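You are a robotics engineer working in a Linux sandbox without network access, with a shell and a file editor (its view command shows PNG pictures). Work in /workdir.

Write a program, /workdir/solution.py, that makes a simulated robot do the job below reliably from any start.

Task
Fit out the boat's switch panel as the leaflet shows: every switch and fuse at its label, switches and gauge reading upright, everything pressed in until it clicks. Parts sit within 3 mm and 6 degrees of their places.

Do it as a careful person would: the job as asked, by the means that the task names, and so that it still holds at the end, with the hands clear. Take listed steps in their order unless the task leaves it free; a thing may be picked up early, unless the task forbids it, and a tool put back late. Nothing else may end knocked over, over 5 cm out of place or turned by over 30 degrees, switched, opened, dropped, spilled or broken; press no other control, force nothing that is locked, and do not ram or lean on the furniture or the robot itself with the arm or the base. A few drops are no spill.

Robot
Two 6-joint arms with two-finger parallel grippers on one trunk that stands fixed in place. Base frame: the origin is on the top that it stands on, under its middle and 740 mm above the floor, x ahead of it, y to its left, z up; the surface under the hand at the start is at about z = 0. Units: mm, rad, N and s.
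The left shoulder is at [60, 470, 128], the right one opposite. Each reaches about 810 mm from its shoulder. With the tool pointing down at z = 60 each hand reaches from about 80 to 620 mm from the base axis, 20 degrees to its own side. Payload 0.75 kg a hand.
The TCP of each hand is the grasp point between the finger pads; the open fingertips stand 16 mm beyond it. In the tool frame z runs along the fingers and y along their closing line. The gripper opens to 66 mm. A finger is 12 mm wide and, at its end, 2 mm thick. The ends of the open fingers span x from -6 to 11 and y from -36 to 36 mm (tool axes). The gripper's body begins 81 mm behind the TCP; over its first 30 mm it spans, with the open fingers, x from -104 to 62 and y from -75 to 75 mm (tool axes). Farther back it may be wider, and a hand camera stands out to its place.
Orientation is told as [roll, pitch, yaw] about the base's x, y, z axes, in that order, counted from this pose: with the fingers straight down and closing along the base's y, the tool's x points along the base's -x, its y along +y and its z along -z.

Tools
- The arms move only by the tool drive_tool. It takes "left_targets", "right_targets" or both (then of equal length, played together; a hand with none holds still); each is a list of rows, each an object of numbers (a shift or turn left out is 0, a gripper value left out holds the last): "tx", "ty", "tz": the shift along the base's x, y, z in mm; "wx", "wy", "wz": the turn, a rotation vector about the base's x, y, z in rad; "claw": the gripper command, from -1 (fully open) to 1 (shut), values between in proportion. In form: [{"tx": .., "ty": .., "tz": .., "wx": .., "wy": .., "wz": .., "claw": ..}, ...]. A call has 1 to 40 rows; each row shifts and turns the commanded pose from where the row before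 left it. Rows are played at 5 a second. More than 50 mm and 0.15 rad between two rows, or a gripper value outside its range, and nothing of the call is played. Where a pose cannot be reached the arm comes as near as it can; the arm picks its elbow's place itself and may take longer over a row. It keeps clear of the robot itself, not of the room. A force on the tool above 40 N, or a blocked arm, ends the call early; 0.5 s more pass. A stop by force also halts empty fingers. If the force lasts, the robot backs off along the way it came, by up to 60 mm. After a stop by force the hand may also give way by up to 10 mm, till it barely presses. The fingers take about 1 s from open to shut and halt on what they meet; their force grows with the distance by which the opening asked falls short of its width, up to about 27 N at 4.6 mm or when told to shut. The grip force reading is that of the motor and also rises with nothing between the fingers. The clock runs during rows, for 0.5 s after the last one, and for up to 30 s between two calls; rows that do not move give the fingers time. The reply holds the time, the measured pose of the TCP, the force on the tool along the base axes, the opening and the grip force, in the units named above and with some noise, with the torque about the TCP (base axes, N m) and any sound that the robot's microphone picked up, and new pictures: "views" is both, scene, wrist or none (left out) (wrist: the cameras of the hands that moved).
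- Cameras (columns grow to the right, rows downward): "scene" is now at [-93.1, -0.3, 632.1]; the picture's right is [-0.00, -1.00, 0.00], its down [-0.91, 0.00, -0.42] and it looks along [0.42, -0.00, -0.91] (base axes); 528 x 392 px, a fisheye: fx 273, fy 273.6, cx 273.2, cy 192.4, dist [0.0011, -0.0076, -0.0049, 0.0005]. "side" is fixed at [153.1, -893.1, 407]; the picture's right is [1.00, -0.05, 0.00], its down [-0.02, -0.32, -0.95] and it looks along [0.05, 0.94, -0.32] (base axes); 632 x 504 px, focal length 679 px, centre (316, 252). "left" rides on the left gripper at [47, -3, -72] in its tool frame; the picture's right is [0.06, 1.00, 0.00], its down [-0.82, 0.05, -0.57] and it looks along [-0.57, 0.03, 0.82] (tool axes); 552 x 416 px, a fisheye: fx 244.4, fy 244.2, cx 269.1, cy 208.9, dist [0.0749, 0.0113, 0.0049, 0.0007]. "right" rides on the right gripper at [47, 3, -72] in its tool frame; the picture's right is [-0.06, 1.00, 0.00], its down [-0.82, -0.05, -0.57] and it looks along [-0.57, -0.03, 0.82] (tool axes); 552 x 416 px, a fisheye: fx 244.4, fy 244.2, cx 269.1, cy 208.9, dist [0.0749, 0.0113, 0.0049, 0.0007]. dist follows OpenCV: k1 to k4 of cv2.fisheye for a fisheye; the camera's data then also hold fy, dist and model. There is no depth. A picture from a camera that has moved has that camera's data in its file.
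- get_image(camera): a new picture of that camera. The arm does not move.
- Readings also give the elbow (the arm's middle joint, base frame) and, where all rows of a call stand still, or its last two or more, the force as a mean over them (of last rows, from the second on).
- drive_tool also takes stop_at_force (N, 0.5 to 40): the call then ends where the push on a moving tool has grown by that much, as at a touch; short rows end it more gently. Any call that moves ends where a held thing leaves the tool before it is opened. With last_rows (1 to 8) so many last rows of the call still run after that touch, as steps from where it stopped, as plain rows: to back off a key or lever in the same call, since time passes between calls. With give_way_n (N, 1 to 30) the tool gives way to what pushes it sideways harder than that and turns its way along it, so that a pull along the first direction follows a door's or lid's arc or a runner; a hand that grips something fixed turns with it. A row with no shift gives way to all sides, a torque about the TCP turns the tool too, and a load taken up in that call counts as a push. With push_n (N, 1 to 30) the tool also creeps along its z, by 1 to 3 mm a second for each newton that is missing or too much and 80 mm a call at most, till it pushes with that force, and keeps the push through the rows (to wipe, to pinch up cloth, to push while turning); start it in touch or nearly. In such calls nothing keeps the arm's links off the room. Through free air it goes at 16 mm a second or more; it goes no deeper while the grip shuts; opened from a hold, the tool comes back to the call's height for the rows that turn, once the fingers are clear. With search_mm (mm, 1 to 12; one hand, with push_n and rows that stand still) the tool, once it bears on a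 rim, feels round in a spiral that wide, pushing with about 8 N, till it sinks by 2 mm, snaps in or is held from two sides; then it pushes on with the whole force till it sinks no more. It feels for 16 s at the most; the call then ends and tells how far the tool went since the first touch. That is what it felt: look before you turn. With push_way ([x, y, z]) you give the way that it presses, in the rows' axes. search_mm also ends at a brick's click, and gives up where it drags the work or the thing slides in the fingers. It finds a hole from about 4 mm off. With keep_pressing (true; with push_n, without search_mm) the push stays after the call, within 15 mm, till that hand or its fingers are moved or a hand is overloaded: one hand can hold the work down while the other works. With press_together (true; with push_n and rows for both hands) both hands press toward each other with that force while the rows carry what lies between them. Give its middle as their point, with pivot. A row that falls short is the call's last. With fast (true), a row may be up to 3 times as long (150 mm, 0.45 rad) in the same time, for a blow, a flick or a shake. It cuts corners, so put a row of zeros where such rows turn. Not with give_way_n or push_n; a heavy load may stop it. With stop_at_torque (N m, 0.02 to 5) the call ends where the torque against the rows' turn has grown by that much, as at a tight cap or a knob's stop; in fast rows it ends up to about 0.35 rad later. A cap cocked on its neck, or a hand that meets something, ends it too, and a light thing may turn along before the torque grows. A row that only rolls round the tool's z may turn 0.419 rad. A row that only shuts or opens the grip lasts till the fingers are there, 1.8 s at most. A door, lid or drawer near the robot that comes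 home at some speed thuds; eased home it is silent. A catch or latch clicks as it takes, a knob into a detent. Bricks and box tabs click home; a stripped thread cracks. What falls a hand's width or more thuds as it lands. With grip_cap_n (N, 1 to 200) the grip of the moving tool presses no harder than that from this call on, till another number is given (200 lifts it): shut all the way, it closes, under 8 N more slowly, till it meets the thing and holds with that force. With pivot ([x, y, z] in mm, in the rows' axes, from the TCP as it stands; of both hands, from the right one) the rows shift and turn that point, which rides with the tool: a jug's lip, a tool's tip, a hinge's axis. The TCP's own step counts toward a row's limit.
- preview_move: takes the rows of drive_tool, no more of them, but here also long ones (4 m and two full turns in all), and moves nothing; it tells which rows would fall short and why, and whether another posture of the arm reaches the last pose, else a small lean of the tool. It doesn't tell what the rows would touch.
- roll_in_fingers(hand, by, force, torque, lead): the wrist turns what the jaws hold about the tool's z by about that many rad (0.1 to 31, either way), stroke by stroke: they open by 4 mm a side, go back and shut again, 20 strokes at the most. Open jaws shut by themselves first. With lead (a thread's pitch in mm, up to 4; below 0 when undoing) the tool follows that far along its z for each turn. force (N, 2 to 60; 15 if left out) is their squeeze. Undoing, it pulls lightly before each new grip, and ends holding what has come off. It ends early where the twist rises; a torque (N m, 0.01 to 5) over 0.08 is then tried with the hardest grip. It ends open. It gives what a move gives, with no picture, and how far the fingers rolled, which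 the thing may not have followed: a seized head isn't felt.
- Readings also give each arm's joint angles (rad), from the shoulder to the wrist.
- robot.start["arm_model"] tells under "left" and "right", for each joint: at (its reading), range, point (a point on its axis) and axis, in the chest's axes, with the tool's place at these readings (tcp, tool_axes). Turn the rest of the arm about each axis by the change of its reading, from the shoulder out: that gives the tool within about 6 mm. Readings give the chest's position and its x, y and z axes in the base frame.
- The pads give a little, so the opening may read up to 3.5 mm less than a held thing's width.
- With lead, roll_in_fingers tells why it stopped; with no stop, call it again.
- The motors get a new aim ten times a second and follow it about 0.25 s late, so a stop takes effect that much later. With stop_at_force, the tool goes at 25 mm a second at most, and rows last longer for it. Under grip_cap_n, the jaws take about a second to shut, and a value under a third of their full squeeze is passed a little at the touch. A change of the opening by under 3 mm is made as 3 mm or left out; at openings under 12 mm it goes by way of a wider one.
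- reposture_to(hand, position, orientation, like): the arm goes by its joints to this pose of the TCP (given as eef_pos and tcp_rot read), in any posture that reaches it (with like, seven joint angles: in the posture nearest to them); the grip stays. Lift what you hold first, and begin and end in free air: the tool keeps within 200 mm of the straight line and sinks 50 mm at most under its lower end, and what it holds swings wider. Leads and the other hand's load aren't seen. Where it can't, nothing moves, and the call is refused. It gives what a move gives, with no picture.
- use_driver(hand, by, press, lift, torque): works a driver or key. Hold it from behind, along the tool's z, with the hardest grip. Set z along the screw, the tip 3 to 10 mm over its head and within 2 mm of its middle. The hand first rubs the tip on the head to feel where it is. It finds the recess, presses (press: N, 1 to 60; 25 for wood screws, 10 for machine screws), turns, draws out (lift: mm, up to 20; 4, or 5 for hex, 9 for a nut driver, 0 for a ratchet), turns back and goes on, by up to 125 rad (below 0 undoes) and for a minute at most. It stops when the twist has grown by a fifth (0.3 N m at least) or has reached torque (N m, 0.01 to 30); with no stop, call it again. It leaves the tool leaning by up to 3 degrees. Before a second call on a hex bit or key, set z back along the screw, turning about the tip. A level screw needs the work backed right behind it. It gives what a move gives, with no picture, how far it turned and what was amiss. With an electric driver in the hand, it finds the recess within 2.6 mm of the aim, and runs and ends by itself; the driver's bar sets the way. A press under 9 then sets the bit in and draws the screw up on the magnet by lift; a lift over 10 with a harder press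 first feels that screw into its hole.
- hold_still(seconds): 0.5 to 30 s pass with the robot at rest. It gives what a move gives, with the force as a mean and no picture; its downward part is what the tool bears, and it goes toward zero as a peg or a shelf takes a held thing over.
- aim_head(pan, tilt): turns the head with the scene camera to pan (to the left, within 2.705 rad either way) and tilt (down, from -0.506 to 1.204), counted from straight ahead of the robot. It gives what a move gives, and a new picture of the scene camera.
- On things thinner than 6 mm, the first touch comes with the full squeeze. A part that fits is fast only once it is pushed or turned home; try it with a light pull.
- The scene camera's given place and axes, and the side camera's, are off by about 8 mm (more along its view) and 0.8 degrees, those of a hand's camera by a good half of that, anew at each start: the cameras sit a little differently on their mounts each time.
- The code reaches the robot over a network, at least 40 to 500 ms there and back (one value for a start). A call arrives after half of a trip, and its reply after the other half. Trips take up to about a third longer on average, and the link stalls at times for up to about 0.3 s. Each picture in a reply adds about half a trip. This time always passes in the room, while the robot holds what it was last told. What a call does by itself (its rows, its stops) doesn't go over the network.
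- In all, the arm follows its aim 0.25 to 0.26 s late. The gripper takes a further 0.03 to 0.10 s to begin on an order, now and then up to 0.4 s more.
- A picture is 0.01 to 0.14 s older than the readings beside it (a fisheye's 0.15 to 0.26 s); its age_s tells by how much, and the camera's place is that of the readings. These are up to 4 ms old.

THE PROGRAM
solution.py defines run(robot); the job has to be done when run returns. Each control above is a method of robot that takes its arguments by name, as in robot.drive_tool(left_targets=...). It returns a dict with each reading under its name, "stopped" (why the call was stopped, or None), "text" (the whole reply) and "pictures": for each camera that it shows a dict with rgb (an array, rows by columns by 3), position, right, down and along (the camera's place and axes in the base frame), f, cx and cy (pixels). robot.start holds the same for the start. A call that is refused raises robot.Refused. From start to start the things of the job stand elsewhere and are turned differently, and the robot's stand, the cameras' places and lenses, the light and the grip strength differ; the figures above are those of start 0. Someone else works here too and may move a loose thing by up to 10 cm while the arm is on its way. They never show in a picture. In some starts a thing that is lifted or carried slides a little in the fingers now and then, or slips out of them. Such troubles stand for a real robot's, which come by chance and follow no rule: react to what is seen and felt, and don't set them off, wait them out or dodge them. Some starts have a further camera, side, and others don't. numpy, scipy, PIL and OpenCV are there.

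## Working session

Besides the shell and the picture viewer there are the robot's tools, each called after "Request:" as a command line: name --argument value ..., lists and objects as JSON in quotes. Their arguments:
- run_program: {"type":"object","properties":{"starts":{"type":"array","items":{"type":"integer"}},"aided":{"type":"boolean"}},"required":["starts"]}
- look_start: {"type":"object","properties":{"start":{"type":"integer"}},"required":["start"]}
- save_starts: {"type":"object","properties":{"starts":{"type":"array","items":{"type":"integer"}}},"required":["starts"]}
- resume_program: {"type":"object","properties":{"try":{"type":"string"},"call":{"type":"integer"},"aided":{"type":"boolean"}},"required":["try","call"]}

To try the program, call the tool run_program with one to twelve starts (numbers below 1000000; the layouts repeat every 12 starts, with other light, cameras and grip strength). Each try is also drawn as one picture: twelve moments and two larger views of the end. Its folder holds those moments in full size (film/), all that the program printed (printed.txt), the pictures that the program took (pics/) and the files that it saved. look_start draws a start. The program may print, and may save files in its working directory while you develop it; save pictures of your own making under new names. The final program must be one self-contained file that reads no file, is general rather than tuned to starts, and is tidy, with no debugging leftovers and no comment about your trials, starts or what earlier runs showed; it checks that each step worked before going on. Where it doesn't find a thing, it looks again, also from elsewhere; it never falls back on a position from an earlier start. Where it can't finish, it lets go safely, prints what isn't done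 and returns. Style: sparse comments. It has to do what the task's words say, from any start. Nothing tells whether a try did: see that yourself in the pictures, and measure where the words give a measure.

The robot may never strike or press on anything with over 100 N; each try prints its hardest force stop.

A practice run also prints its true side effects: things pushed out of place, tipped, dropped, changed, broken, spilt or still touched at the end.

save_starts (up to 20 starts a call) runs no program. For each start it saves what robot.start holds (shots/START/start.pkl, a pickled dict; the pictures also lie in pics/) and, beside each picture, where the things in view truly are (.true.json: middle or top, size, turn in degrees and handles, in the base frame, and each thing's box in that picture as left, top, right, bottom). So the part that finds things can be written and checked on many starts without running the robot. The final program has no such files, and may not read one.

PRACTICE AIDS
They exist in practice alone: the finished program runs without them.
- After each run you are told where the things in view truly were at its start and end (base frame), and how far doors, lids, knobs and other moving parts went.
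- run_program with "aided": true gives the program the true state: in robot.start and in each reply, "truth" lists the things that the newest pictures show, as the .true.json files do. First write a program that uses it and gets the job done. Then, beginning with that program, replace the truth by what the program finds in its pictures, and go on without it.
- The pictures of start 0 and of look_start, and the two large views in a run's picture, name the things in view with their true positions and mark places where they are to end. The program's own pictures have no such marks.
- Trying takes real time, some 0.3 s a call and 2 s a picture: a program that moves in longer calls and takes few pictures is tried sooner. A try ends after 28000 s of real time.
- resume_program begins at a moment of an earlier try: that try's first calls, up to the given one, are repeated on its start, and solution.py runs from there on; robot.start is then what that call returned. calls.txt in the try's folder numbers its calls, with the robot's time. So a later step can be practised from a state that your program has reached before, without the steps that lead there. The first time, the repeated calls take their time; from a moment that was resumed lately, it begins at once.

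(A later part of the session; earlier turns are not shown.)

```bash
cd /workdir && cat src/d_kin.py src/e_arm.py src/f_parts.py
```

```text
# ---------------------------------------------------------------- an arm's geometry

DOWN = turn(y=PI)


class Links:
    """Joints: waist, shoulder, elbow, forearm roll, wrist pitch, wrist roll; all turn right-handed."""

    def __init__(self, start, hand):
        model = start["arm_model"][hand]
        points = np.array(model["point"]) + start["chest position"]
        self.shoulder = points[1]
        upper = points[3] - points[1]
        self.upper, self.fore = np.linalg.norm(upper), np.linalg.norm(points[5] - points[3])
        self.hand = np.linalg.norm(np.add(model["tcp"], start["chest position"]) - points[5])
        out = np.cross(model["axis"][1], (0, 0, 1))
        self.crank = np.arctan2(upper @ out, upper[2]) - model["at"][1]
        self.limits = np.delete(np.array(model["range"]), 2, 0)

    def frames(self, q):
        waist = frame(None, self.shoulder) @ turn(z=q[0])
        shoulder = waist @ turn(y=q[1])
        elbow = shoulder @ shift(self.upper * np.sin(self.crank), 0, self.upper * np.cos(self.crank)) @ turn(y=q[2])
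        forearm = elbow @ shift(z=self.fore) @ turn(z=q[3])
        wrist = forearm @ turn(y=q[4])
        return waist, shoulder, elbow, forearm, wrist, wrist @ turn(z=q[5]) @ shift(z=self.hand)

    def tool(self, q):
        return self.frames(q)[-1]

    def jacobian(self, q, at):
        """Per joint, the motion in base axes of a point that rides with the tool."""
        frames = self.frames(q)
        axes = np.array([f[:3, k] for f, k in zip(frames, (2, 1, 1, 2, 1, 2))])
        return np.vstack([np.cross(axes, [at - f[:3, 3] for f in frames]).T, axes.T])

    def joints(self, tool):
        """The posture for a tool pose; where that is too far off, the arm stretched toward it."""
        x, y, z = tool[:3, 3] - self.hand * tool[:3, 2] - self.shoulder
        span = np.sqrt(x * x + y * y + z * z)
        bend = np.arccos(np.clip((span ** 2 - self.upper ** 2 - self.fore ** 2) / (2 * self.upper * self.fore), -1, 1))
        lean = np.arctan2(np.hypot(x, y), z) - np.arctan2(self.fore * np.sin(bend), self.upper + self.fore * np.cos(bend))
        waist = np.arctan2(y, x)
        rest = (turn(z=waist) @ turn(y=lean + bend))[:3, :3].T @ tool[:3, :3]
        return np.array([waist, lean - self.crank, bend + self.crank, np.arctan2(rest[1, 2], rest[0, 2]),
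                         np.arccos(np.clip(rest[2, 2], -1, 1)), np.arctan2(rest[2, 1], -rest[2, 0])])

    def slack(self, tool):
        """How far, in rad, a pose lies from the joints' ends and from the stretched arm or wrist."""
        q = self.joints(tool)
        return min((q - self.limits[:, 0]).min(), (self.limits[:, 1] - q).min(), q[2] - self.crank - 0.3, q[4] - 0.15)


# ---------------------------------------------------------------- moving an arm

MOUNTS = {"left": pose_of([48.5, -3.4, -71.5, -0.4885, -0.4617, 1.4589]),
          "right": pose_of([48.7, 3.0, -72.3, -0.4666, -0.4979, 1.5727])}
ROW = ("tx", "ty", "tz", "wx", "wy", "wz")
STIFFNESS = np.array([43, 260, 250, 10, 37, 10]) * 1e3  # N mm per rad
JOINTS = np.arange(6)


class Arm:
    """Poses are where the tool truly is: the joints' readings plus their calibrated offsets."""

    def __init__(self, robot, hand):
        self.robot, self.hand = robot, hand
        self.links = Links(robot.start, hand)
        self.offsets, self.mount, self.sounds = np.zeros(6), MOUNTS[hand], []
        self.lags = np.array([[-0.5, -26, -17, 0, 0, -0.5], [0.5, -2, -5, 0, 3.5, 0.5]]) * 1e-3  # turning back, forth
        self.vague = np.ones((2, 6))
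        self.part = self.hold = self.width = None  # what it holds, that part's pose in the tool's frame, the gap
        self.side = np.sign(self.links.shoulder[1])
        self.home = flat(250, 430 * self.side, -0.3 * self.side, 200) @ DOWN
        self.note(robot.start)
        self.aim = self.reading
        try:  # makes the commanded pose a known one
            self.note(robot.reposture_to(hand=hand, position=robot.start[hand + "_eef_pos"],
                                         orientation=robot.start[hand + "_tcp_rot"]))
        except robot.Refused:
            pass

    def note(self, reply):
        rot = Rotation.from_euler("xyz", reply[self.hand + "_tcp_rot"]).as_matrix()
        self.reading = frame(rot, reply[self.hand + "_eef_pos"]) @ DOWN
        at, q = self.reading[:3, 3], self.links.joints(self.reading)
        q += np.clip(np.delete(reply[self.hand + "_joint angles"], 2) - q, -0.004, 0.004) / 2
        self.angles = q + np.linalg.pinv(self.links.jacobian(q, at)[:3]) @ (at - self.links.tool(q)[:3, 3])
        self.opening = reply[self.hand + "_grip_width"]
        self.force = np.array(reply.get(self.hand + "_mean force", reply[self.hand + "_ft_force"]))
        self.sounds.append(str(reply.get("heard") or ""))
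        self.reply = reply

    @property
    def pose(self):
        return self.links.tool(self.angles + self.offsets)

    @property
    def camera(self):
        return self.pose @ self.mount

    def parked(self):
        return np.linalg.norm(self.pose[:3, 3] - self.home[:3, 3]) < 45

    def heard(self, sound, since):
        return any(sound in each for each in self.sounds[since:])

    def fingers(self):
        return finger_model(self.opening), inverse(self.mount)

    def drive(self, aims=(), opening=None, rest=1, look=False, **options):
        """Plays commanded joint angles as rows. Returns the picture if one is asked for."""
        rows = []
        for aim in map(self.links.tool, aims):
            move = between(self.aim, aim)
            n = 1 + int(max(np.linalg.norm(move[:3]) / 48, np.linalg.norm(move[3:]) / 0.145))
            rows += [dict(zip(ROW, (move / n).tolist()))] * n
            self.aim = aim
        rows += [{}] * rest
        if opening is not None:
            rows = [dict(row, claw=float(np.clip(1 - opening / 33, -1, 1))) for row in rows]
        while rows:
            part, rows = rows[:40], rows[40:]
            self.note(self.robot.drive_tool(**{self.hand + "_targets": part}, **options,
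                                            views="wrist" if look and not rows else "none"))
            if self.reply["stopped"]:
                self.aim = self.reading
                break
        if look:
            return Picture(self.reply["pictures"][self.hand]) if self.hand in self.reply["pictures"] else self.look()

    def look(self):
        return self.drive(look=True)

    def learn(self, moved):
        """Takes in how far the joints that have just turned freely came to rest from their commands."""
        side, sure = (moved > 0).astype(int), np.abs(moved) > 0.003
        gain = sure * self.vague[side, JOINTS] / (1 + self.vague[side, JOINTS])
        news = gain * np.clip(self.links.joints(self.aim) - self.angles - self.lags[side, JOINTS], -0.01, 0.01)
        alike = np.array([1, 0, 0.2, 1, 1, 1])
        self.lags[side, JOINTS] += news
        self.lags[1 - side, JOINTS] += alike * news
        self.vague[side, JOINTS] *= 1 - gain
        self.vague[1 - side, JOINTS] *= 1 - alike * gain
        self.vague += 0.01

    def follow(self, poses, free=True, **options):
        """Moves through true poses, each joint led by the lag that friction gives it."""
        first = last = self.angles
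        lag, aims, way = self.links.joints(self.aim) - first, [], np.zeros(6)
        for pose in poses:
            q = self.links.joints(pose) - self.offsets
            share = np.clip(np.abs(q - last) / 0.002, 0, 1)
            lag = lag + share * (np.where(q > last, self.lags[1], self.lags[0]) - lag)
            way = (q - last) + way * (way * (q - last) > 0)
            aims.append(q + lag)
            last = q
        picture = self.drive(aims, **options)
        self.vague = np.minimum(self.vague + 3 * np.abs(last - first).max(), 1.5)
        if free and not self.reply["stopped"]:
            self.learn(way * (np.abs(way) > 0.012))
        return picture

    def go(self, goal, step=25.0, **options):
        return self.follow(line(self.pose, goal, step), **options)

    def allows(self, poses):
        """Asks the robot whether it can follow these poses."""
        last, rows = self.aim, []
        for pose in poses[::-(1 + len(poses) // 40)][::-1]:
            aim = self.links.tool(self.links.joints(pose) - self.offsets)
            rows.append(dict(zip(ROW, between(last, aim).tolist())))
            last = aim
        try:
            return "every row is in reach" in self.robot.preview_move(**{self.hand + "_targets": rows})["text"]
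        except self.robot.Refused:
            return False

    def reaches(self, pose, above=65):
        return self.allows(sweep(self, raised(self.pose, 120), shift(z=above) @ pose) + [shift(z=above / 2) @ pose, shift(z=-8) @ pose])

    def relax(self, **options):
        """Takes the strain out of the joints, so that they do not creep."""
        return self.drive([self.angles + self.lags.mean(0)], **options)

    def step(self, change, **options):
        """Turns joints by small angles. As they stick, the light ones take a run-up and the shoulder lifts first."""
        before, rest, wanted = self.angles, self.lags.mean(0), self.angles + change
        short = (change != 0) & (np.abs(change) < 0.008)
        way = np.where(short & np.isin(JOINTS, (1, 2)), 1, np.sign(change))
        run_up = short * way * np.array([0.005, 0.006, 0.006, 0.009, 0.009, 0.009]) + short * (way != np.sign(change)) * -change
        lag = np.where(way == 0, rest, self.lags[(way > 0).astype(int), JOINTS])
        back = before - run_up + np.where(short, self.lags[(way < 0).astype(int), JOINTS], rest)
        self.drive([back, back] * int(short.any()) + [wanted + lag], **options)
        if not self.reply["stopped"]:
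            self.learn(np.where(short, way, change))

    def settle(self, goal, within=1.0, tries=6):
        """Closes in on a nearby pose, to within so many mm at the fingertips."""
        wanted = self.links.joints(goal) - self.offsets
        for attempt in range(tries + 1):
            error = wanted - self.angles
            slopes = self.links.jacobian(self.angles, apply(self.pose, (0, 0, 25))) * np.repeat([1, 60], 3)[:, None]
            miss, shares = np.linalg.norm(slopes @ error), np.abs(error) * np.linalg.norm(slopes, axis=0)
            if miss < within or attempt == tries or self.reply["stopped"]:
                return miss
            self.step(error * (shares > min(0.6 * within, 0.7 * shares.max())))

    def trim(self, point, target, within=0.25, tries=12):
        """Aims the wrist so that lowering the shoulder alone brings a point of the tool onto a target."""
        for attempt in range(tries + 1):
            at = apply(self.pose, point)
            slopes = self.links.jacobian(self.angles + self.offsets, at)[:3]
            change = np.zeros(6)
            change[[1, 3, 4]] = np.linalg.solve(slopes[:, [1, 3, 4]], target - at)
            change[1] = 0
            off = np.abs(change) * np.linalg.norm(slopes[:2], axis=0)
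            wrong = off > within * (1 + attempt / tries)
            if not wrong.any() or attempt == tries or self.reply["stopped"]:
                return np.linalg.norm(off)
            self.step(change * wrong)

    def dip(self, depth, beyond=0.0):
        """Lowers the hand by the shoulder alone, by so many mm and an angle beyond."""
        lever = -self.links.jacobian(self.angles, self.pose[:3, 3])[2, 1]
        q, change = self.angles + self.lags.mean(0), depth / lever + beyond
        q[1] = self.angles[1] + self.lags[1, 1]
        self.drive([q + (JOINTS == 1) * change * share for share in (0.6, 0.85, 1)])

    def bear(self, pose, point, forces, **options):
        """Holds a pose while a point of the tool exerts one force after the other."""
        q = self.links.joints(pose) - self.offsets
        strains = np.asarray(forces) @ self.links.jacobian(q, apply(self.links.tool(q), point))[:3] / STIFFNESS
        lags = self.lags.mean(0) + np.clip(strains / 0.004, -1, 1) * (self.lags[1] - self.lags[0]) / 2
        self.drive(q + lags + strains, **options)


class Calibration:
    """The panel's place, the joints' offsets and the cameras' mounts that best explain the views of the panel."""

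    def __init__(self, arms, panel):
        self.arms, self.guess, self.panel, self.views = arms, panel, panel, []
        self.mounts = [arm.mount for arm in arms]
        each = [0.025, 0.008, 0.008, 0.05, 0.04, 0.05, 0.3, 0.2, 0.4, 0.002, 0.0025, 0.001]
        self.prior = np.linalg.inv(spread(12, 12, 0.15, 0.0005, 0.0005, 0.025, *each * len(arms)))
        self.state, self.covariance = np.zeros(len(self.prior)), np.linalg.inv(self.prior)

    def slopes(self, arm, angles):
        """The camera's pose, and how each unknown moves it against the panel."""
        k, into = 6 + 12 * self.arms.index(arm), adjoint(inverse(self.panel))
        tool = arm.links.tool(angles + arm.offsets)
        slopes = np.zeros((6, len(self.state)))
        slopes[:, :6] = -np.eye(6)
        slopes[:, k:k + 6] = into @ arm.links.jacobian(angles + arm.offsets, np.zeros(3))
        slopes[:, k + 6:k + 12] = into @ adjoint(tool)
        return tool @ arm.mount, slopes

    def doubt(self, arm):
        slopes = self.slopes(arm, arm.angles)[1]
        return slopes @ self.covariance @ slopes.T

    def add(self, arm, fit):
        to_tool = adjoint(inverse(fit.pose) @ inverse(arm.mount))
        noise = 3 * np.linalg.inv(fit.information + 1e-6 * np.eye(6))
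        noise += to_tool @ spread(0.2, 0.2, 0.2, 0.001, 0.001, 0.001) @ to_tool.T
        self.views.append((arm, arm.angles, fit.pose, np.linalg.inv(noise)))
        for step in range(3):
            normal, pull = self.prior.copy(), -self.prior @ self.state
            for viewer, angles, seen, weight in self.views:
                camera, slopes = self.slopes(viewer, angles)
                error = vector_of(inverse(self.panel) @ camera @ seen)
                if step:
                    weight = weight / (1 + error @ weight @ error / 25)
                normal += slopes.T @ weight @ slopes
                pull -= slopes.T @ weight @ error
            self.covariance = np.linalg.inv(normal)
            self.state += self.covariance @ pull
            self.panel = self.guess @ pose_of(self.state[:6])
            for each, mount, own in zip(self.arms, self.mounts, self.state[6:].reshape(-1, 12)):
                each.offsets, each.mount = own[:6].copy(), pose_of(own[6:]) @ mount


# ---------------------------------------------------------------- the parts and the room around them

PAD = np.array([3.5, 0, 13])  # where the fingers grip, in the tool's frame
Grip = namedtuple("Grip", "pose width angle slant by_head")


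class Thing:
    """Something loose. Its frame lies under its middle, z up and y toward the top of its writing."""

    round = marked = seated = False
    tilts = (turn(),)  # in which it can rest

    def __init__(self, name, colour, solids):
        self.name, self.colour, self.solids, self.pose = name, colour, solids, None
        self.corners = np.vstack([solid.corners for solid in solids])
        self.size = np.ptp(self.corners, axis=0)
        self.centre = np.array([0, 0, self.size[2] / 2])
        self.radius = np.linalg.norm(self.corners - self.centre, axis=1).max()
        self.rests = [shift(*-apply(tilt, self.centre)[:2], -apply(tilt, self.corners)[:, 2].min()) @ tilt for tilt in self.tilts]

    @property
    def upright(self):
        return self.pose[2, 2] > 0.9

    def block(self):
        return self.pose @ shift(*self.centre), self.size / 2, self.size[0] / 2 * self.round


class Part(Thing):
    head = body = ()  # widths across y and x, and the height that the fingertips go to
    depth = 0.0  # above its seat where it starts to enter
    lean = 0.0  # on entering
    span = 0.0  # between the fingertips that press on its top

    def __init__(self, name, colour, solids, seat):
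        super().__init__(name, colour, solids)
        self.seat, self.grips = shift(*seat), []
        for (*widths, tip), way in ((self.head, 1), (self.body, -1)):
            for k, slant in itertools.product(range(0, 24, 1 if self.round else 6), np.arange(-1.2, 1.21, 0.1)):
                pad = shift(z=tip + way * (5.3 * abs(np.sin(slant)) + 3 * np.cos(slant))) @ turn(y=PI * (way < 0) - slant)
                self.grips.append(Grip(turn(z=k * PI / 12) @ pad @ DOWN @ shift(*-PAD), widths[k % 12 > 0], k * PI / 12,
                                       slant, way > 0))

    def seats(self):
        """The poses on the panel that count as its place."""
        return [self.seat @ turn(z=k * PI / 12) for k in range(24 if self.round and not self.marked else 1)]


class Switch(Part):
    head, body = (39, 22.2, 26.5), (35.6, 20, 14)
    depth, span, marked = 21.5, 13, True
    tilts = turn(), turn(y=1.48), turn(x=1.38), turn(y=PI)


class Fuse(Part):
    head, body, depth = (5.2, 19.2, 12), (5.2, 19.2, 15), 7.0
    tilts = turn(), turn(x=PI / 2)

    def seats(self):
        return [self.seat, self.seat @ turn(z=PI)]


class Gauge(Part):
    head, body = (35.5, 35.5, 27), (28.1, 28.1, 15)
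    depth, lean, span, round, marked = 24.0, 0.1, 26, True, True
    tilts = turn(), turn(y=1.41), turn(y=PI)


class Outlet(Part):
    head, body = (35.9, 35.9, 32), (28.3, 28.3, 15)
    depth, lean, span, round = 30.0, 0.1, 26, True
    tilts = turn(), turn(y=1.445), turn(y=PI)


class Cap(Part):
    head, body = (13.3, 13.3, 13), (19.3, 19.3, 6)
    depth, lean, round = 7.8, 0.1, True
    tilts = turn(), turn(y=0.97), turn(y=2.17), turn(y=PI)


def parts_list():
    """In the leaflet's order."""
    parts = [Switch(f"{name} switch", rgb, switch_model(rgb), (x, 10, -20)) for (name, rgb), x in zip(SWITCHES.items(), COLUMNS)]
    parts += [Fuse(f"{name} fuse", rgb, fuse_model(rgb), (x, -32, 1)) for (name, rgb), x in zip(FUSES.items(), COLUMNS)]
    return parts + [Gauge("gauge", DIAL, gauge_model(), (107, 29, -24)), Outlet("outlet", (55, 55, 56), outlet_model(), (107, -29, -30)),
                    Cap("dust cap", RUBBER, cap_model(RUBBER), (107, -29, 0.8))]


def hand_points(opening):
    """Points on the gripper's skin, in the tool's frame."""
    points = []
    for t, side in itertools.product((0, 0.05, 0.1, 0.16, 0.23, 0.3, 0.4, 0.5, 0.65, 0.8, 1), (1, -1)):
        xs, z = np.linspace(-1.6 - 27 * t, 9.1 + 16 * t, 5), 16 - 72 * t
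        points += [(x, side * (opening / 2 + 1.5 + 35 * t), z) for x in xs]
        points += [(x, side * (opening / 2 + 7 * t), z) for x in xs[::4]]
    for xs, ys, zs in (((-36, 36, 4), (-79, 79, 9), (-78, -112)), ((40, 66, 2), (-16, 16, 3), (-66, -95)),
                       ((-108, -50, 4), (-30, 30, 3), (-81, -160)), ((-35, 35, 2), (-35, 35, 2), (-160, -230))):
        points += itertools.product(np.linspace(*xs), np.linspace(*ys), zs)
    return np.array(points)


def corner_distance(a, b):
    return np.hypot(np.maximum(a, 0), np.maximum(b, 0)) + np.minimum(np.maximum(a, b), 0)


class Room:
    """Where everything is, as far as it has been seen."""

    def __init__(self, shoulders):
        self.parts, self.shoulders = parts_list(), shoulders
        self.stand = Thing("fuse stand", WOOD, [box(180, 50, 0, 14, WOOD)])
        self.panel = self.leaflet = None

    def loose(self, without=None):
        return [thing for thing in (self.stand, *self.parts) if thing.pose is not None and thing is not without]

    def floor(self, point, without=None):
        """The height of what a thing would lie on there."""
        tops = [(self.panel, (146, 60), PLATE_Z)] + [(self.stand.pose, (90, 25), 14)] * (self.stand in self.loose(without))
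        return max([z for pose, half, z in tops if np.all(np.abs(apply(inverse(pose), point)[:2]) < half)], default=0)

    def slotted(self, pose):
        """Whether a fuse in this pose stands in the stand."""
        return pose[2, 2] > 0.9 and abs(pose[2, 3] - 7) < 4

    def blocks(self, without=None):
        """Obstacles as pose, half size and corner radius."""
        blocks = [(shift(z=-50), (2000, 2000, 50), 0), (np.eye(4), (52, 52, 100), 52), (turn(y=-0.26), (40, 40, 700), 40),
                  (self.panel @ shift(z=-24), (148.5, 60, 24), 0), (self.panel @ shift(z=-45), (160, 64, 3), 0),
                  (self.panel @ shift(-29, -32, 5), (98, 6.6, 5), 0)]
        blocks += [(shift(x, y), (86, 86, 210), 86) for x, y, _ in self.shoulders]
        if self.leaflet is not None:
            blocks.append((self.leaflet @ LEANING @ shift(0, 148, -60), (220, 160, 70), 0))
        return blocks + [thing.block() for thing in self.loose(without)]

    def gaps(self, poses, points, without=None, limit=16):
        """For each pose and obstacle, how near the points come to it."""
        poses, blocks = np.asarray(poses), self.blocks(without)
        cloud = points @ poses[:, :3, :3].transpose(0, 2, 1) + poses[:, None, :3, 3]
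        low, high, gaps = cloud.min(0), cloud.max(0), np.full((len(poses), len(blocks)), float(limit))
        for k, (pose, half, corner) in enumerate(blocks):
            extent = np.abs(pose[:3, :3]) @ half + limit
            near = np.all((low < pose[:3, 3] + extent) & (high > pose[:3, 3] - extent), 1)
            if near.any():
                out = np.abs((cloud[:, near] - pose[:3, 3]) @ pose[:3, :3]) - half + (corner, corner, 0)
                side = corner_distance(out[..., 0], out[..., 1]) - corner
                gaps[:, k] = np.minimum(corner_distance(side, out[..., 2]).min(1), limit)
        return gaps

    def scene(self, camera, without=None):
        """What a camera should see, the panel first."""
        known = [(PANEL, self.panel), (LEAFLET, self.leaflet), (POLE, turn())]
        known += [(ARM_FOOT, shift(x, y)) for x, y, _ in self.shoulders]
        known += [(thing.solids, thing.pose) for thing in self.loose(without)]
        return [(solids, inverse(camera) @ pose) for solids, pose in known if pose is not None]
```

```bash
cd /workdir && cat src/g_plan.py src/h_find.py
```

```text
# ---------------------------------------------------------------- choosing grips and ways

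Plan = namedtuple("Plan", "arm grip opening goal to_seat")


def raised(pose, height):
    return shift(z=max(0, height - pose[2, 3])) @ pose


def sweep(arm, start, goal):
    """Poses from start to goal with the joints turning evenly, never below the straight line."""
    first, last = arm.links.joints(start), arm.links.joints(goal)
    n = 2 + int(max(np.linalg.norm(goal[:3, 3] - start[:3, 3]) / 26, np.abs(last - first).max() / 0.1))
    return [raised(arm.links.tool(first + (last - first) * s), start[2, 3] + (goal[2, 3] - start[2, 3]) * s)
            for s in np.linspace(0, 1, n + 1)[1:]]


def route(room, arm, goal, opening):
    """A way up, across and down that clears everything, as low as may be; None if there is none."""
    start, points = arm.pose, hand_points(max(opening, arm.opening))
    if arm.part:
        points = np.vstack([points, apply(arm.hold, arm.part.corners[::3])])
    for detour, height in itertools.product((False, True), (0, 70, 85, 100, 115, 130, 150, 180, 220)):
        stops = [raised(start, height), *[arm.home] * detour, raised(goal, height)]
        across = [stops[0]] + [pose for a, b in zip(stops, stops[1:]) for pose in sweep(arm, a, b)]
        short = np.linalg.norm(goal[:2, 3] - start[:2, 3]) < 12 and np.abs(between(start, goal)[3:]).max() < 0.2
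        gaps = room.gaps(across, points, arm.part, 60).min(0)
        clear = gaps.min() > 3 if short else gaps.min() > 14 and gaps[0] > 50
        if clear and min(map(arm.links.slack, across[1:])) > 0:
            way = line(start, across[0], 15) + across + across[-1:] + line(across[-1], goal, 15)
            if arm.allows(way):
                return way
    return None


def strain(arm, pose):
    """How ill a pose suits an arm, which also has to come at it from above."""
    cost = 0
    for each in (pose, shift(z=65) @ pose):
        q, slack = arm.links.joints(each), arm.links.slack(each)
        if slack < 0.07:
            return np.inf
        cost += 1.5 * max(0, 0.85 - q[2] + arm.links.crank) + 2 * max(0, 0.3 - slack)
    return cost


def crowding(room, part, poses, opening):
    """How tight it is around the fingers in each pose."""
    points = hand_points(opening)
    gaps = np.minimum(room.gaps(poses, points, part), room.gaps(shift(z=30) @ poses, points, part))
    return np.where(gaps.min(1) < 1.2, np.inf, 2.5 * np.exp(-np.maximum(gaps, 0) / 2).sum(1))


def ratings(room, arms, part, pose, grips, spare):
    """For each arm and grip, the cost of holding a part that lies in a pose."""
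    tools = pose @ np.array([grip.pose for grip in grips])
    widths, costs = np.array([grip.width for grip in grips]), np.full(len(grips), np.inf)
    steep = (tools[:, 2, 2] < -np.cos(0.98)) & (np.abs(tools[:, 2, 1]) < 0.3)
    for width in set(widths[steep]):
        chosen = steep & (widths == width)
        costs[chosen] = crowding(room, part, tools[chosen], width + spare) + 8 * np.abs(tools[chosen, 2, 1])
    return np.array([[cost + strain(arm, tool) if cost < np.inf else cost for cost, tool in zip(costs, tools)] for arm in arms])


def free_spots(room, part):
    """Clear places on the table, the best first."""
    spots = np.array([shift(x, y, 20) for x in range(60, 441, 20) for y in range(-300, 301, 20)])
    gaps = room.gaps(spots, np.zeros((1, 3)), part, 90)[:, 1:].min(1)
    side = np.sign(apply(room.panel, part.seat[:3, 3])[1] + 1e-9)
    reach = np.linalg.norm(spots[:, :2, 3] - (60, 470 * side), axis=1)
    costs = -gaps + 0.25 * np.abs(reach - 360) + 0.05 * np.linalg.norm(spots[:, :2, 3] - part.pose[:2, 3], axis=1)
    chosen = []
    for k in np.argsort(costs):
        if gaps[k] > 45 and all(np.linalg.norm(spots[k, :2, 3] - other) > 70 for other in chosen):
            chosen.append(spots[k, :2, 3])
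    return chosen[:5]


def goals_for(room, part):
    """Sets of poses to take a part to: its seat, failing that the table, where it can be taken anew."""
    if isinstance(part, Fuse) or part.upright:
        yield [room.panel @ seat for seat in part.seats()], True
    if not isinstance(part, Fuse):
        for ways in [part.rests[:1]] + [part.rests[1:-1]] * bool(part.pose[2, 2] < -0.5):
            for x, y in free_spots(room, part):
                yield [flat(x, y, yaw_of(room.panel) + k * PI / 6) @ rest for k in range(12) for rest in ways], False


def plan_for(room, arms, part):
    """The cheapest way to take a part on toward its seat."""
    spares = (14, 8, 5)
    taking = np.array([ratings(room, arms, part, part.pose, part.grips, spare) + 0.08 * (14 - spare) for spare in spares])
    usable = np.flatnonzero(np.isfinite(taking).any((0, 1)))
    for goals, to_seat in goals_for(room, part) if len(usable) else ():
        limit = 0.95 if isinstance(part, Fuse) else 0.55
        picked = [k for k in usable if not to_seat or part.grips[k].by_head and abs(part.grips[k].slant) < limit]
        if not picked:
            continue
        grips = [part.grips[k] for k in picked]
        costs = np.array([ratings(room, arms, part, goal, grips, 8) for goal in goals])
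        costs += taking.min(0)[:, picked] + [1.2 * abs(grip.slant) + 1.0 * (grip.width != part.head[0]) for grip in grips]
        if not part.round:
            costs += np.array([0.4 * np.linalg.norm(between(part.pose, goal)[3:]) for goal in goals])[:, None, None]
        refused = set()
        for g, a, k in zip(*np.unravel_index(np.argsort(costs, None), costs.shape)):
            arm, grip = arms[a], grips[k]
            if costs[g, a, k] == np.inf or len(refused) > 40:
                break
            ends = {(a, k, None): part.pose @ grip.pose, (a, k, g): goals[g] @ grip.pose}
            for key, tool in ends.items():
                if key not in refused and not arm.reaches(tool):
                    refused.add(key)
                if key in refused:
                    break
            else:
                return Plan(arm, grip, grip.width + spares[taking[:, a, picked[k]].argmin()], goals[g], to_seat)
    return None


def viewpoints(room, arms, point, height=105):
    """Arms and tool poses that show a point to the hand's camera, the easiest first, each from another side."""
    choices = []
    for arm, yaw, pitch in itertools.product(arms, np.arange(0, 2 * PI, PI / 6), (0, -0.25, 0.25)):
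        pose = flat(*point[:2], yaw, point[2] + height) @ shift(-15 - 200 * pitch) @ turn(y=-pitch) @ DOWN
        if room.gaps([pose], hand_points(66)).min() > 15:
            roll = abs(arm.links.joints(pose)[5] - arm.angles[5])
            choices.append((strain(arm, shift(z=-45) @ pose) + 2 * abs(pitch) + 0.1 * roll, yaw, arm, pose))
    used = []
    for cost, yaw, arm, pose in sorted(choices, key=lambda each: each[0]):
        if cost < np.inf and all(abs(wrap(yaw - other)) > 1.2 for other in used) and arm.reaches(pose, 10):
            used.append(yaw)
            yield arm, pose


# ---------------------------------------------------------------- finding things

def evidence(real, ground, colour):
    """From -1 where a colour is not the one sought to 1 where it is; 0 where the background has that colour."""
    weight = 0.15 if np.linalg.norm(tint(colour)) > 0.2 else 0.6

    def features(rgb):
        return tint(np.maximum(rgb, 0)) + weight * np.log(np.maximum(rgb, 0) + 30).mean(-1, keepdims=True)

    way, got = features(colour) - features(ground), features(real) - features(ground)
    size = np.linalg.norm(way, axis=-1) + 1e-3
    share = np.clip(np.sum(got * way, -1) / size ** 2, 0, 1.5)
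    off = np.linalg.norm(got - share[..., None] * way, axis=-1) / (0.06 + 0.25 * size * np.maximum(share, 0.5))
    return (2 * np.clip((share - 0.15) / 0.55, 0, 1) * np.exp(-off ** 2 / 2) - 1) * np.clip(size / 0.1 - 0.7, 0, 1)


def best_of(scored):
    return max(scored, key=lambda each: each[0])


def grid(xs, ys):
    return np.stack(np.meshgrid(xs, ys), -1)


class View:
    """A picture, its camera's true pose and what rides with the camera. Colours are balanced by the table's."""

    def __init__(self, room, picture, camera, riders=(), gain=1.0):
        self.room, self.picture, self.camera, self.riders = room, picture, camera, list(riders)
        self.up, self.gain = camera[2, :3], gain
        pixels = grid(*(np.arange(10, size - 10, 10) for size in picture.size))
        rays = picture.rays(pixels).reshape(-1, 3)
        x, y, _ = self.meet(rays, 0).T
        bare = (render(self.scene(), rays, self.up, TABLE)[2] < 0) & picture.shows(pixels).ravel()
        bare &= (rays @ self.up < -0.3) & (np.abs(x - 200) < 250) & (np.abs(y) < 400)
        if bare.sum() > 80:
            colours = picture.rgb[pixels[..., 1], pixels[..., 0]].reshape(-1, 3)[bare].astype(float)
            low, high = np.percentile(colours.sum(1), (45, 85))
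            self.gain = TABLE / np.median(colours[(colours.sum(1) >= low) & (colours.sum(1) <= high)], 0)
        picture.image = (picture.rgb * self.gain).astype(np.float32)

    def scene(self, without=None):
        return self.room.scene(self.camera, without) + self.riders

    def meet(self, rays, height):
        rays = rays @ self.camera[:3, :3].T
        return self.camera[:3, 3] + rays * ((height - self.camera[2, 3]) / np.minimum(rays[..., 2:], -1e-3))

    def pixel(self, point):
        return self.picture.project(apply(inverse(self.camera), point))

    def candidates(self, thing):
        """Rays toward the likeliest blots of the thing's colour."""
        points = np.dstack([grid(np.arange(-100, 560, 2.0), np.arange(-460, 460, 2.0)), np.full((460, 330), 20.0)])
        pixels = self.pixel(points)
        shown = self.picture.shows(pixels)
        rays = unit(apply(inverse(self.camera), points[shown]))
        blots = np.zeros(shown.shape, np.float32)
        blots[shown] = np.maximum(0, evidence(self.picture.sample(pixels)[shown], render(self.scene(thing), rays, self.up, TABLE)[1], thing.colour))
        width = np.sqrt(thing.size[0] * thing.size[1]) / 6
        blots = cv2.GaussianBlur(blots, (0, 0), width) - cv2.GaussianBlur(blots, (0, 0), 2.5 * width)
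        peaks = np.argwhere((blots == cv2.dilate(blots, np.ones((9, 9)))) & (blots > max(0.05, 0.3 * blots.max())))
        return [unit(apply(inverse(self.camera), points[i, j])) for i, j in sorted(peaks, key=lambda p: -blots[tuple(p)])[:4]]

    def guesses(self, thing, ray, rests):
        """The best pose along a ray for each way of resting, with its rough score."""
        for rest, floor in itertools.product(rests, (0, 14, PLATE_Z)):
            slotted = isinstance(thing, Fuse) and rest is thing.rests[0]
            height = floor - 7 * slotted + apply(rest, thing.centre)[2]
            middle = self.meet(ray, height)
            if self.room.floor(middle, thing) != floor or slotted and floor != 14:
                continue
            patch, best = Patch(self, thing, middle), (-np.inf,)
            yaws = np.arange(0, 2 * PI, PI / 10) if abs(rest[2, 2]) < 0.9 else [0] if thing.round else np.arange(0, PI, PI / 16)
            for yaw in [yaw_of(self.room.stand.pose) + PI / 2] if slotted else yaws:
                pose = flat(*middle[:2], yaw, floor - 7 * slotted) @ rest
                score, towards = patch.slide(pose)
                if score > best[0]:
                    best = score, shift(*self.meet(towards, height) - middle) @ pose
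            yield best

    def refine(self, thing, pose, doubt=3.0):
        """Fits the edges of a resting thing. Returns how well it then explains the picture, and its pose."""
        middle = apply(pose, thing.centre)
        spin = 1e-4 if thing.round and abs(pose[2, 2]) > 0.99 else 0.1
        height, rock = (3, 0.15) if middle[2] > PLATE_Z + 2 and not thing.seated else (0.4, 0.005 + 0.04 * (abs(pose[2, 2]) < 0.99))
        into = adjoint(inverse(pose) @ shift(*middle))
        covariance = into @ spread(doubt, doubt, height, rock, rock, spin) @ into.T
        reach = int(np.clip(2.2 * doubt * self.picture.focal[0] / np.linalg.norm(middle - self.camera[:3, 3]), 3, 14))
        fit = Fit(self.picture, thing.solids, inverse(self.camera) @ pose, covariance, self.scene(thing), self.up, TABLE,
                  (reach, reach // 4 + 2, 3))
        pose = self.camera @ fit.pose
        return self.rate(thing, pose) * (0.75 + 0.25 * min(1, fit.quality / 0.6)), pose

    def rate(self, thing, pose):
        return Patch(self, thing, apply(pose, thing.centre)).rate(pose)

    def shows(self, thing, pose):
        patch = Patch(self, thing, apply(pose, thing.centre))
        kinds, depth = patch.masks(pose)
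        return np.sum((kinds < 3) & patch.shown & (depth < patch.depth + 0.5)) > 0.6 * np.sum(kinds < 3)

    def track(self, thing, pose):
        """Finds a thing again near a pose."""
        middle = apply(pose, thing.centre)
        patch, rough = Patch(self, thing, middle), []
        for yaw in [0] if thing.round and abs(pose[2, 2]) > 0.99 else (0, 0.12, -0.12, 0.25, -0.25):
            turned = flat(*middle[:2], yaw) @ shift(*-middle[:2]) @ pose
            score, towards = patch.slide(turned)
            rough.append((score - 20 * abs(yaw), shift(*self.meet(towards, middle[2]) - middle) @ turned))
        return self.refine(thing, best_of(rough)[1])

    def find(self, thing):
        """Finds a thing anywhere in the picture; upright is the likelier way to rest."""
        best, rays = (0.0, None), self.candidates(thing)
        for rests, odds in ((thing.rests[:1], 1), (thing.rests[1:], 0.8)):
            if best[0] < 0.62:
                rough = [(self.rate(thing, pose), pose) for ray in rays for _, pose in self.guesses(thing, ray, rests)]
                fine = [self.refine(thing, pose) for score, pose in sorted(rough, key=lambda each: -each[0])[:3] if score > 0.1]
                best = best_of([best] + [(odds * score, pose) for score, pose in fine])
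        return best

    def upright(self, part, pose):
        """The pose turned about the part's axis as the marks on its top say, and how clear they are."""
        top = pose @ shift(z=part.size[2])
        if not part.marked or unit(self.camera[:3, 3] - top[:3, 3]) @ top[:3, 2] < 0.4:
            return 0.0, pose
        if part.round:
            args = self.picture, self.camera, dial_model(), (11.6, 11.6)
            score, seen = match_from_above(*args, top, 2.0, np.radians(np.arange(0, 360, 4)), 0.4)
            score, seen = match_from_above(*args, seen, 0.8, np.radians(np.arange(-4, 4.1, 0.5)), 0.2)
            return score, pose @ turn(z=yaw_of(inverse(top) @ seen))
        face = np.log(plan_view(self.picture, self.camera, top, (4, 14), 1.0)[0].clip(0) + 30)
        plain = np.median(face[[6, 7, 8, -7, -8, -9]], (0, 1))
        low, high = (np.median(np.linalg.norm(end - plain, axis=-1)) for end in (face[:3], face[-3:]))
        return abs(high - low) / (high + low + 0.1), pose @ turn(z=PI * (low > high))


class Patch:
    """The part of a picture around a thing, as evidence for its own colour and for its dark body."""

    def __init__(self, view, thing, middle):
        self.view, self.thing = view, thing
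        distance = np.linalg.norm(middle - view.camera[:3, 3])
        self.step = thing.radius / 15 * view.picture.focal[0] / distance
        pixels = view.pixel(middle) + self.step * grid(*[np.arange(-27, 28)] * 2)
        self.rays, self.shown = view.picture.rays(pixels), view.picture.shows(pixels)
        depth, ground, _ = render(view.scene(thing), self.rays.reshape(-1, 3), view.up, TABLE)
        self.depth, real = depth.reshape(self.shown.shape), view.picture.sample(pixels)
        free = self.shown & (self.depth > distance - thing.radius)
        ground = ground.reshape(real.shape)
        real = real * np.clip(np.median((ground.sum(2) / (real.sum(2) + 1))[free]) if free.any() else 1, 0.85, 1.6)
        self.signs = [(free * evidence(real, ground, colour)).astype(np.float32) for colour in (thing.colour, DARK)]
        self.kinds = np.array([0 if tuple(solid.colours[0]) == thing.colour else 1 if solid.colours[0].max() < 70 else 2
                               for solid in thing.solids] + [3])

    def masks(self, pose):
        seen = inverse(self.view.camera) @ pose
        depth, _, owner = render([([solid], seen) for solid in self.thing.solids], self.rays.reshape(-1, 3), self.view.up, TABLE)
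        return self.kinds[owner].reshape(self.shown.shape), depth.reshape(self.shown.shape)

    def slide(self, pose):
        kinds = self.masks(pose)[0][9:-9, 9:-9]
        sums = sum(cv2.matchTemplate(sign, (kinds == k).astype(np.float32), cv2.TM_CCORR) for k, sign in enumerate(self.signs))
        _, score, _, (x, y) = cv2.minMaxLoc(sums)
        return score, self.rays[y + 18, x + 18]

    def rate(self, pose):
        """About 1 where the thing's colours fill its outline and do not spill over it."""
        kinds, depth = self.masks(pose)
        visible = self.shown & (depth < self.depth + 0.5)
        away = cv2.distanceTransform((kinds == 3).astype(np.uint8), cv2.DIST_L2, 3) - 1 / self.step
        score = area = 0
        for k, weight in enumerate((1, 0.5 * (1 in self.kinds))):
            score += weight * (self.signs[k][visible & (kinds == k)].sum() - np.maximum(self.signs[k], 0)[(away > 1) & (away < 6)].sum())
            area += weight * max(np.sum(visible & (kinds == k)), 0.4 * np.sum(kinds == k))
        return score / max(area, 1)


def find_leaflet(view):
    """The leaning board's pose, by the pattern of its pictures."""
    template = cv2.GaussianBlur(top_view(PRINT, (230, 170), 5.0).mean(2), (0, 0), 1.5)[::3, ::3].ravel()
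    points = apply(LEANING, np.c_[grid(np.arange(-230, 231, 15), np.arange(-19, 322, 15)).reshape(-1, 2), 0 * template])
    grey = cv2.GaussianBlur(np.log(view.picture.image.mean(2) + 30), (0, 0), 3)

    def best(places):
        scores = []
        for chunk in np.array_split(np.array(places), 1 + len(places) // 500):
            x, y, yaw = chunk.T[..., None]
            pixels = view.pixel(np.stack([x + np.cos(yaw) * points[:, 0] - np.sin(yaw) * points[:, 1],
                                          y + np.sin(yaw) * points[:, 0] + np.cos(yaw) * points[:, 1], 0 * x + points[:, 2]], -1))
            shown = view.picture.shows(pixels)
            values = cv2.remap(grey, *np.moveaxis(pixels, -1, 0).astype(np.float32), cv2.INTER_LINEAR)
            shown &= values > np.log(100)
            count = shown.sum(1, keepdims=True) + 1e-6
            a, b = (shown * (v - np.sum(v * shown, 1, keepdims=True) / count) for v in (values, template))
            scores.append(np.sum(a * b, 1) / np.sqrt(np.sum(a * a + 1e-3, 1) * np.sum(b * b, 1) + 1e-6) * np.sqrt(shown.mean(1)))
        return np.concatenate(scores).max(), places[np.concatenate(scores).argmax()]

    facing = yaw_of(view.room.panel)
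    places = [(*apply(view.room.panel, (x, y, 0))[:2], facing + yaw)
              for x in range(-300, 301, 20) for y in range(80, 461, 20) for yaw in np.arange(-0.6, 0.61, 0.15)]
    score, place = best(places)
    score, place = best([np.add(place, d) for d in itertools.product(range(-15, 16, 5), range(-15, 16, 5), np.arange(-0.1, 0.11, 0.025))])
    return score, flat(*place)
```

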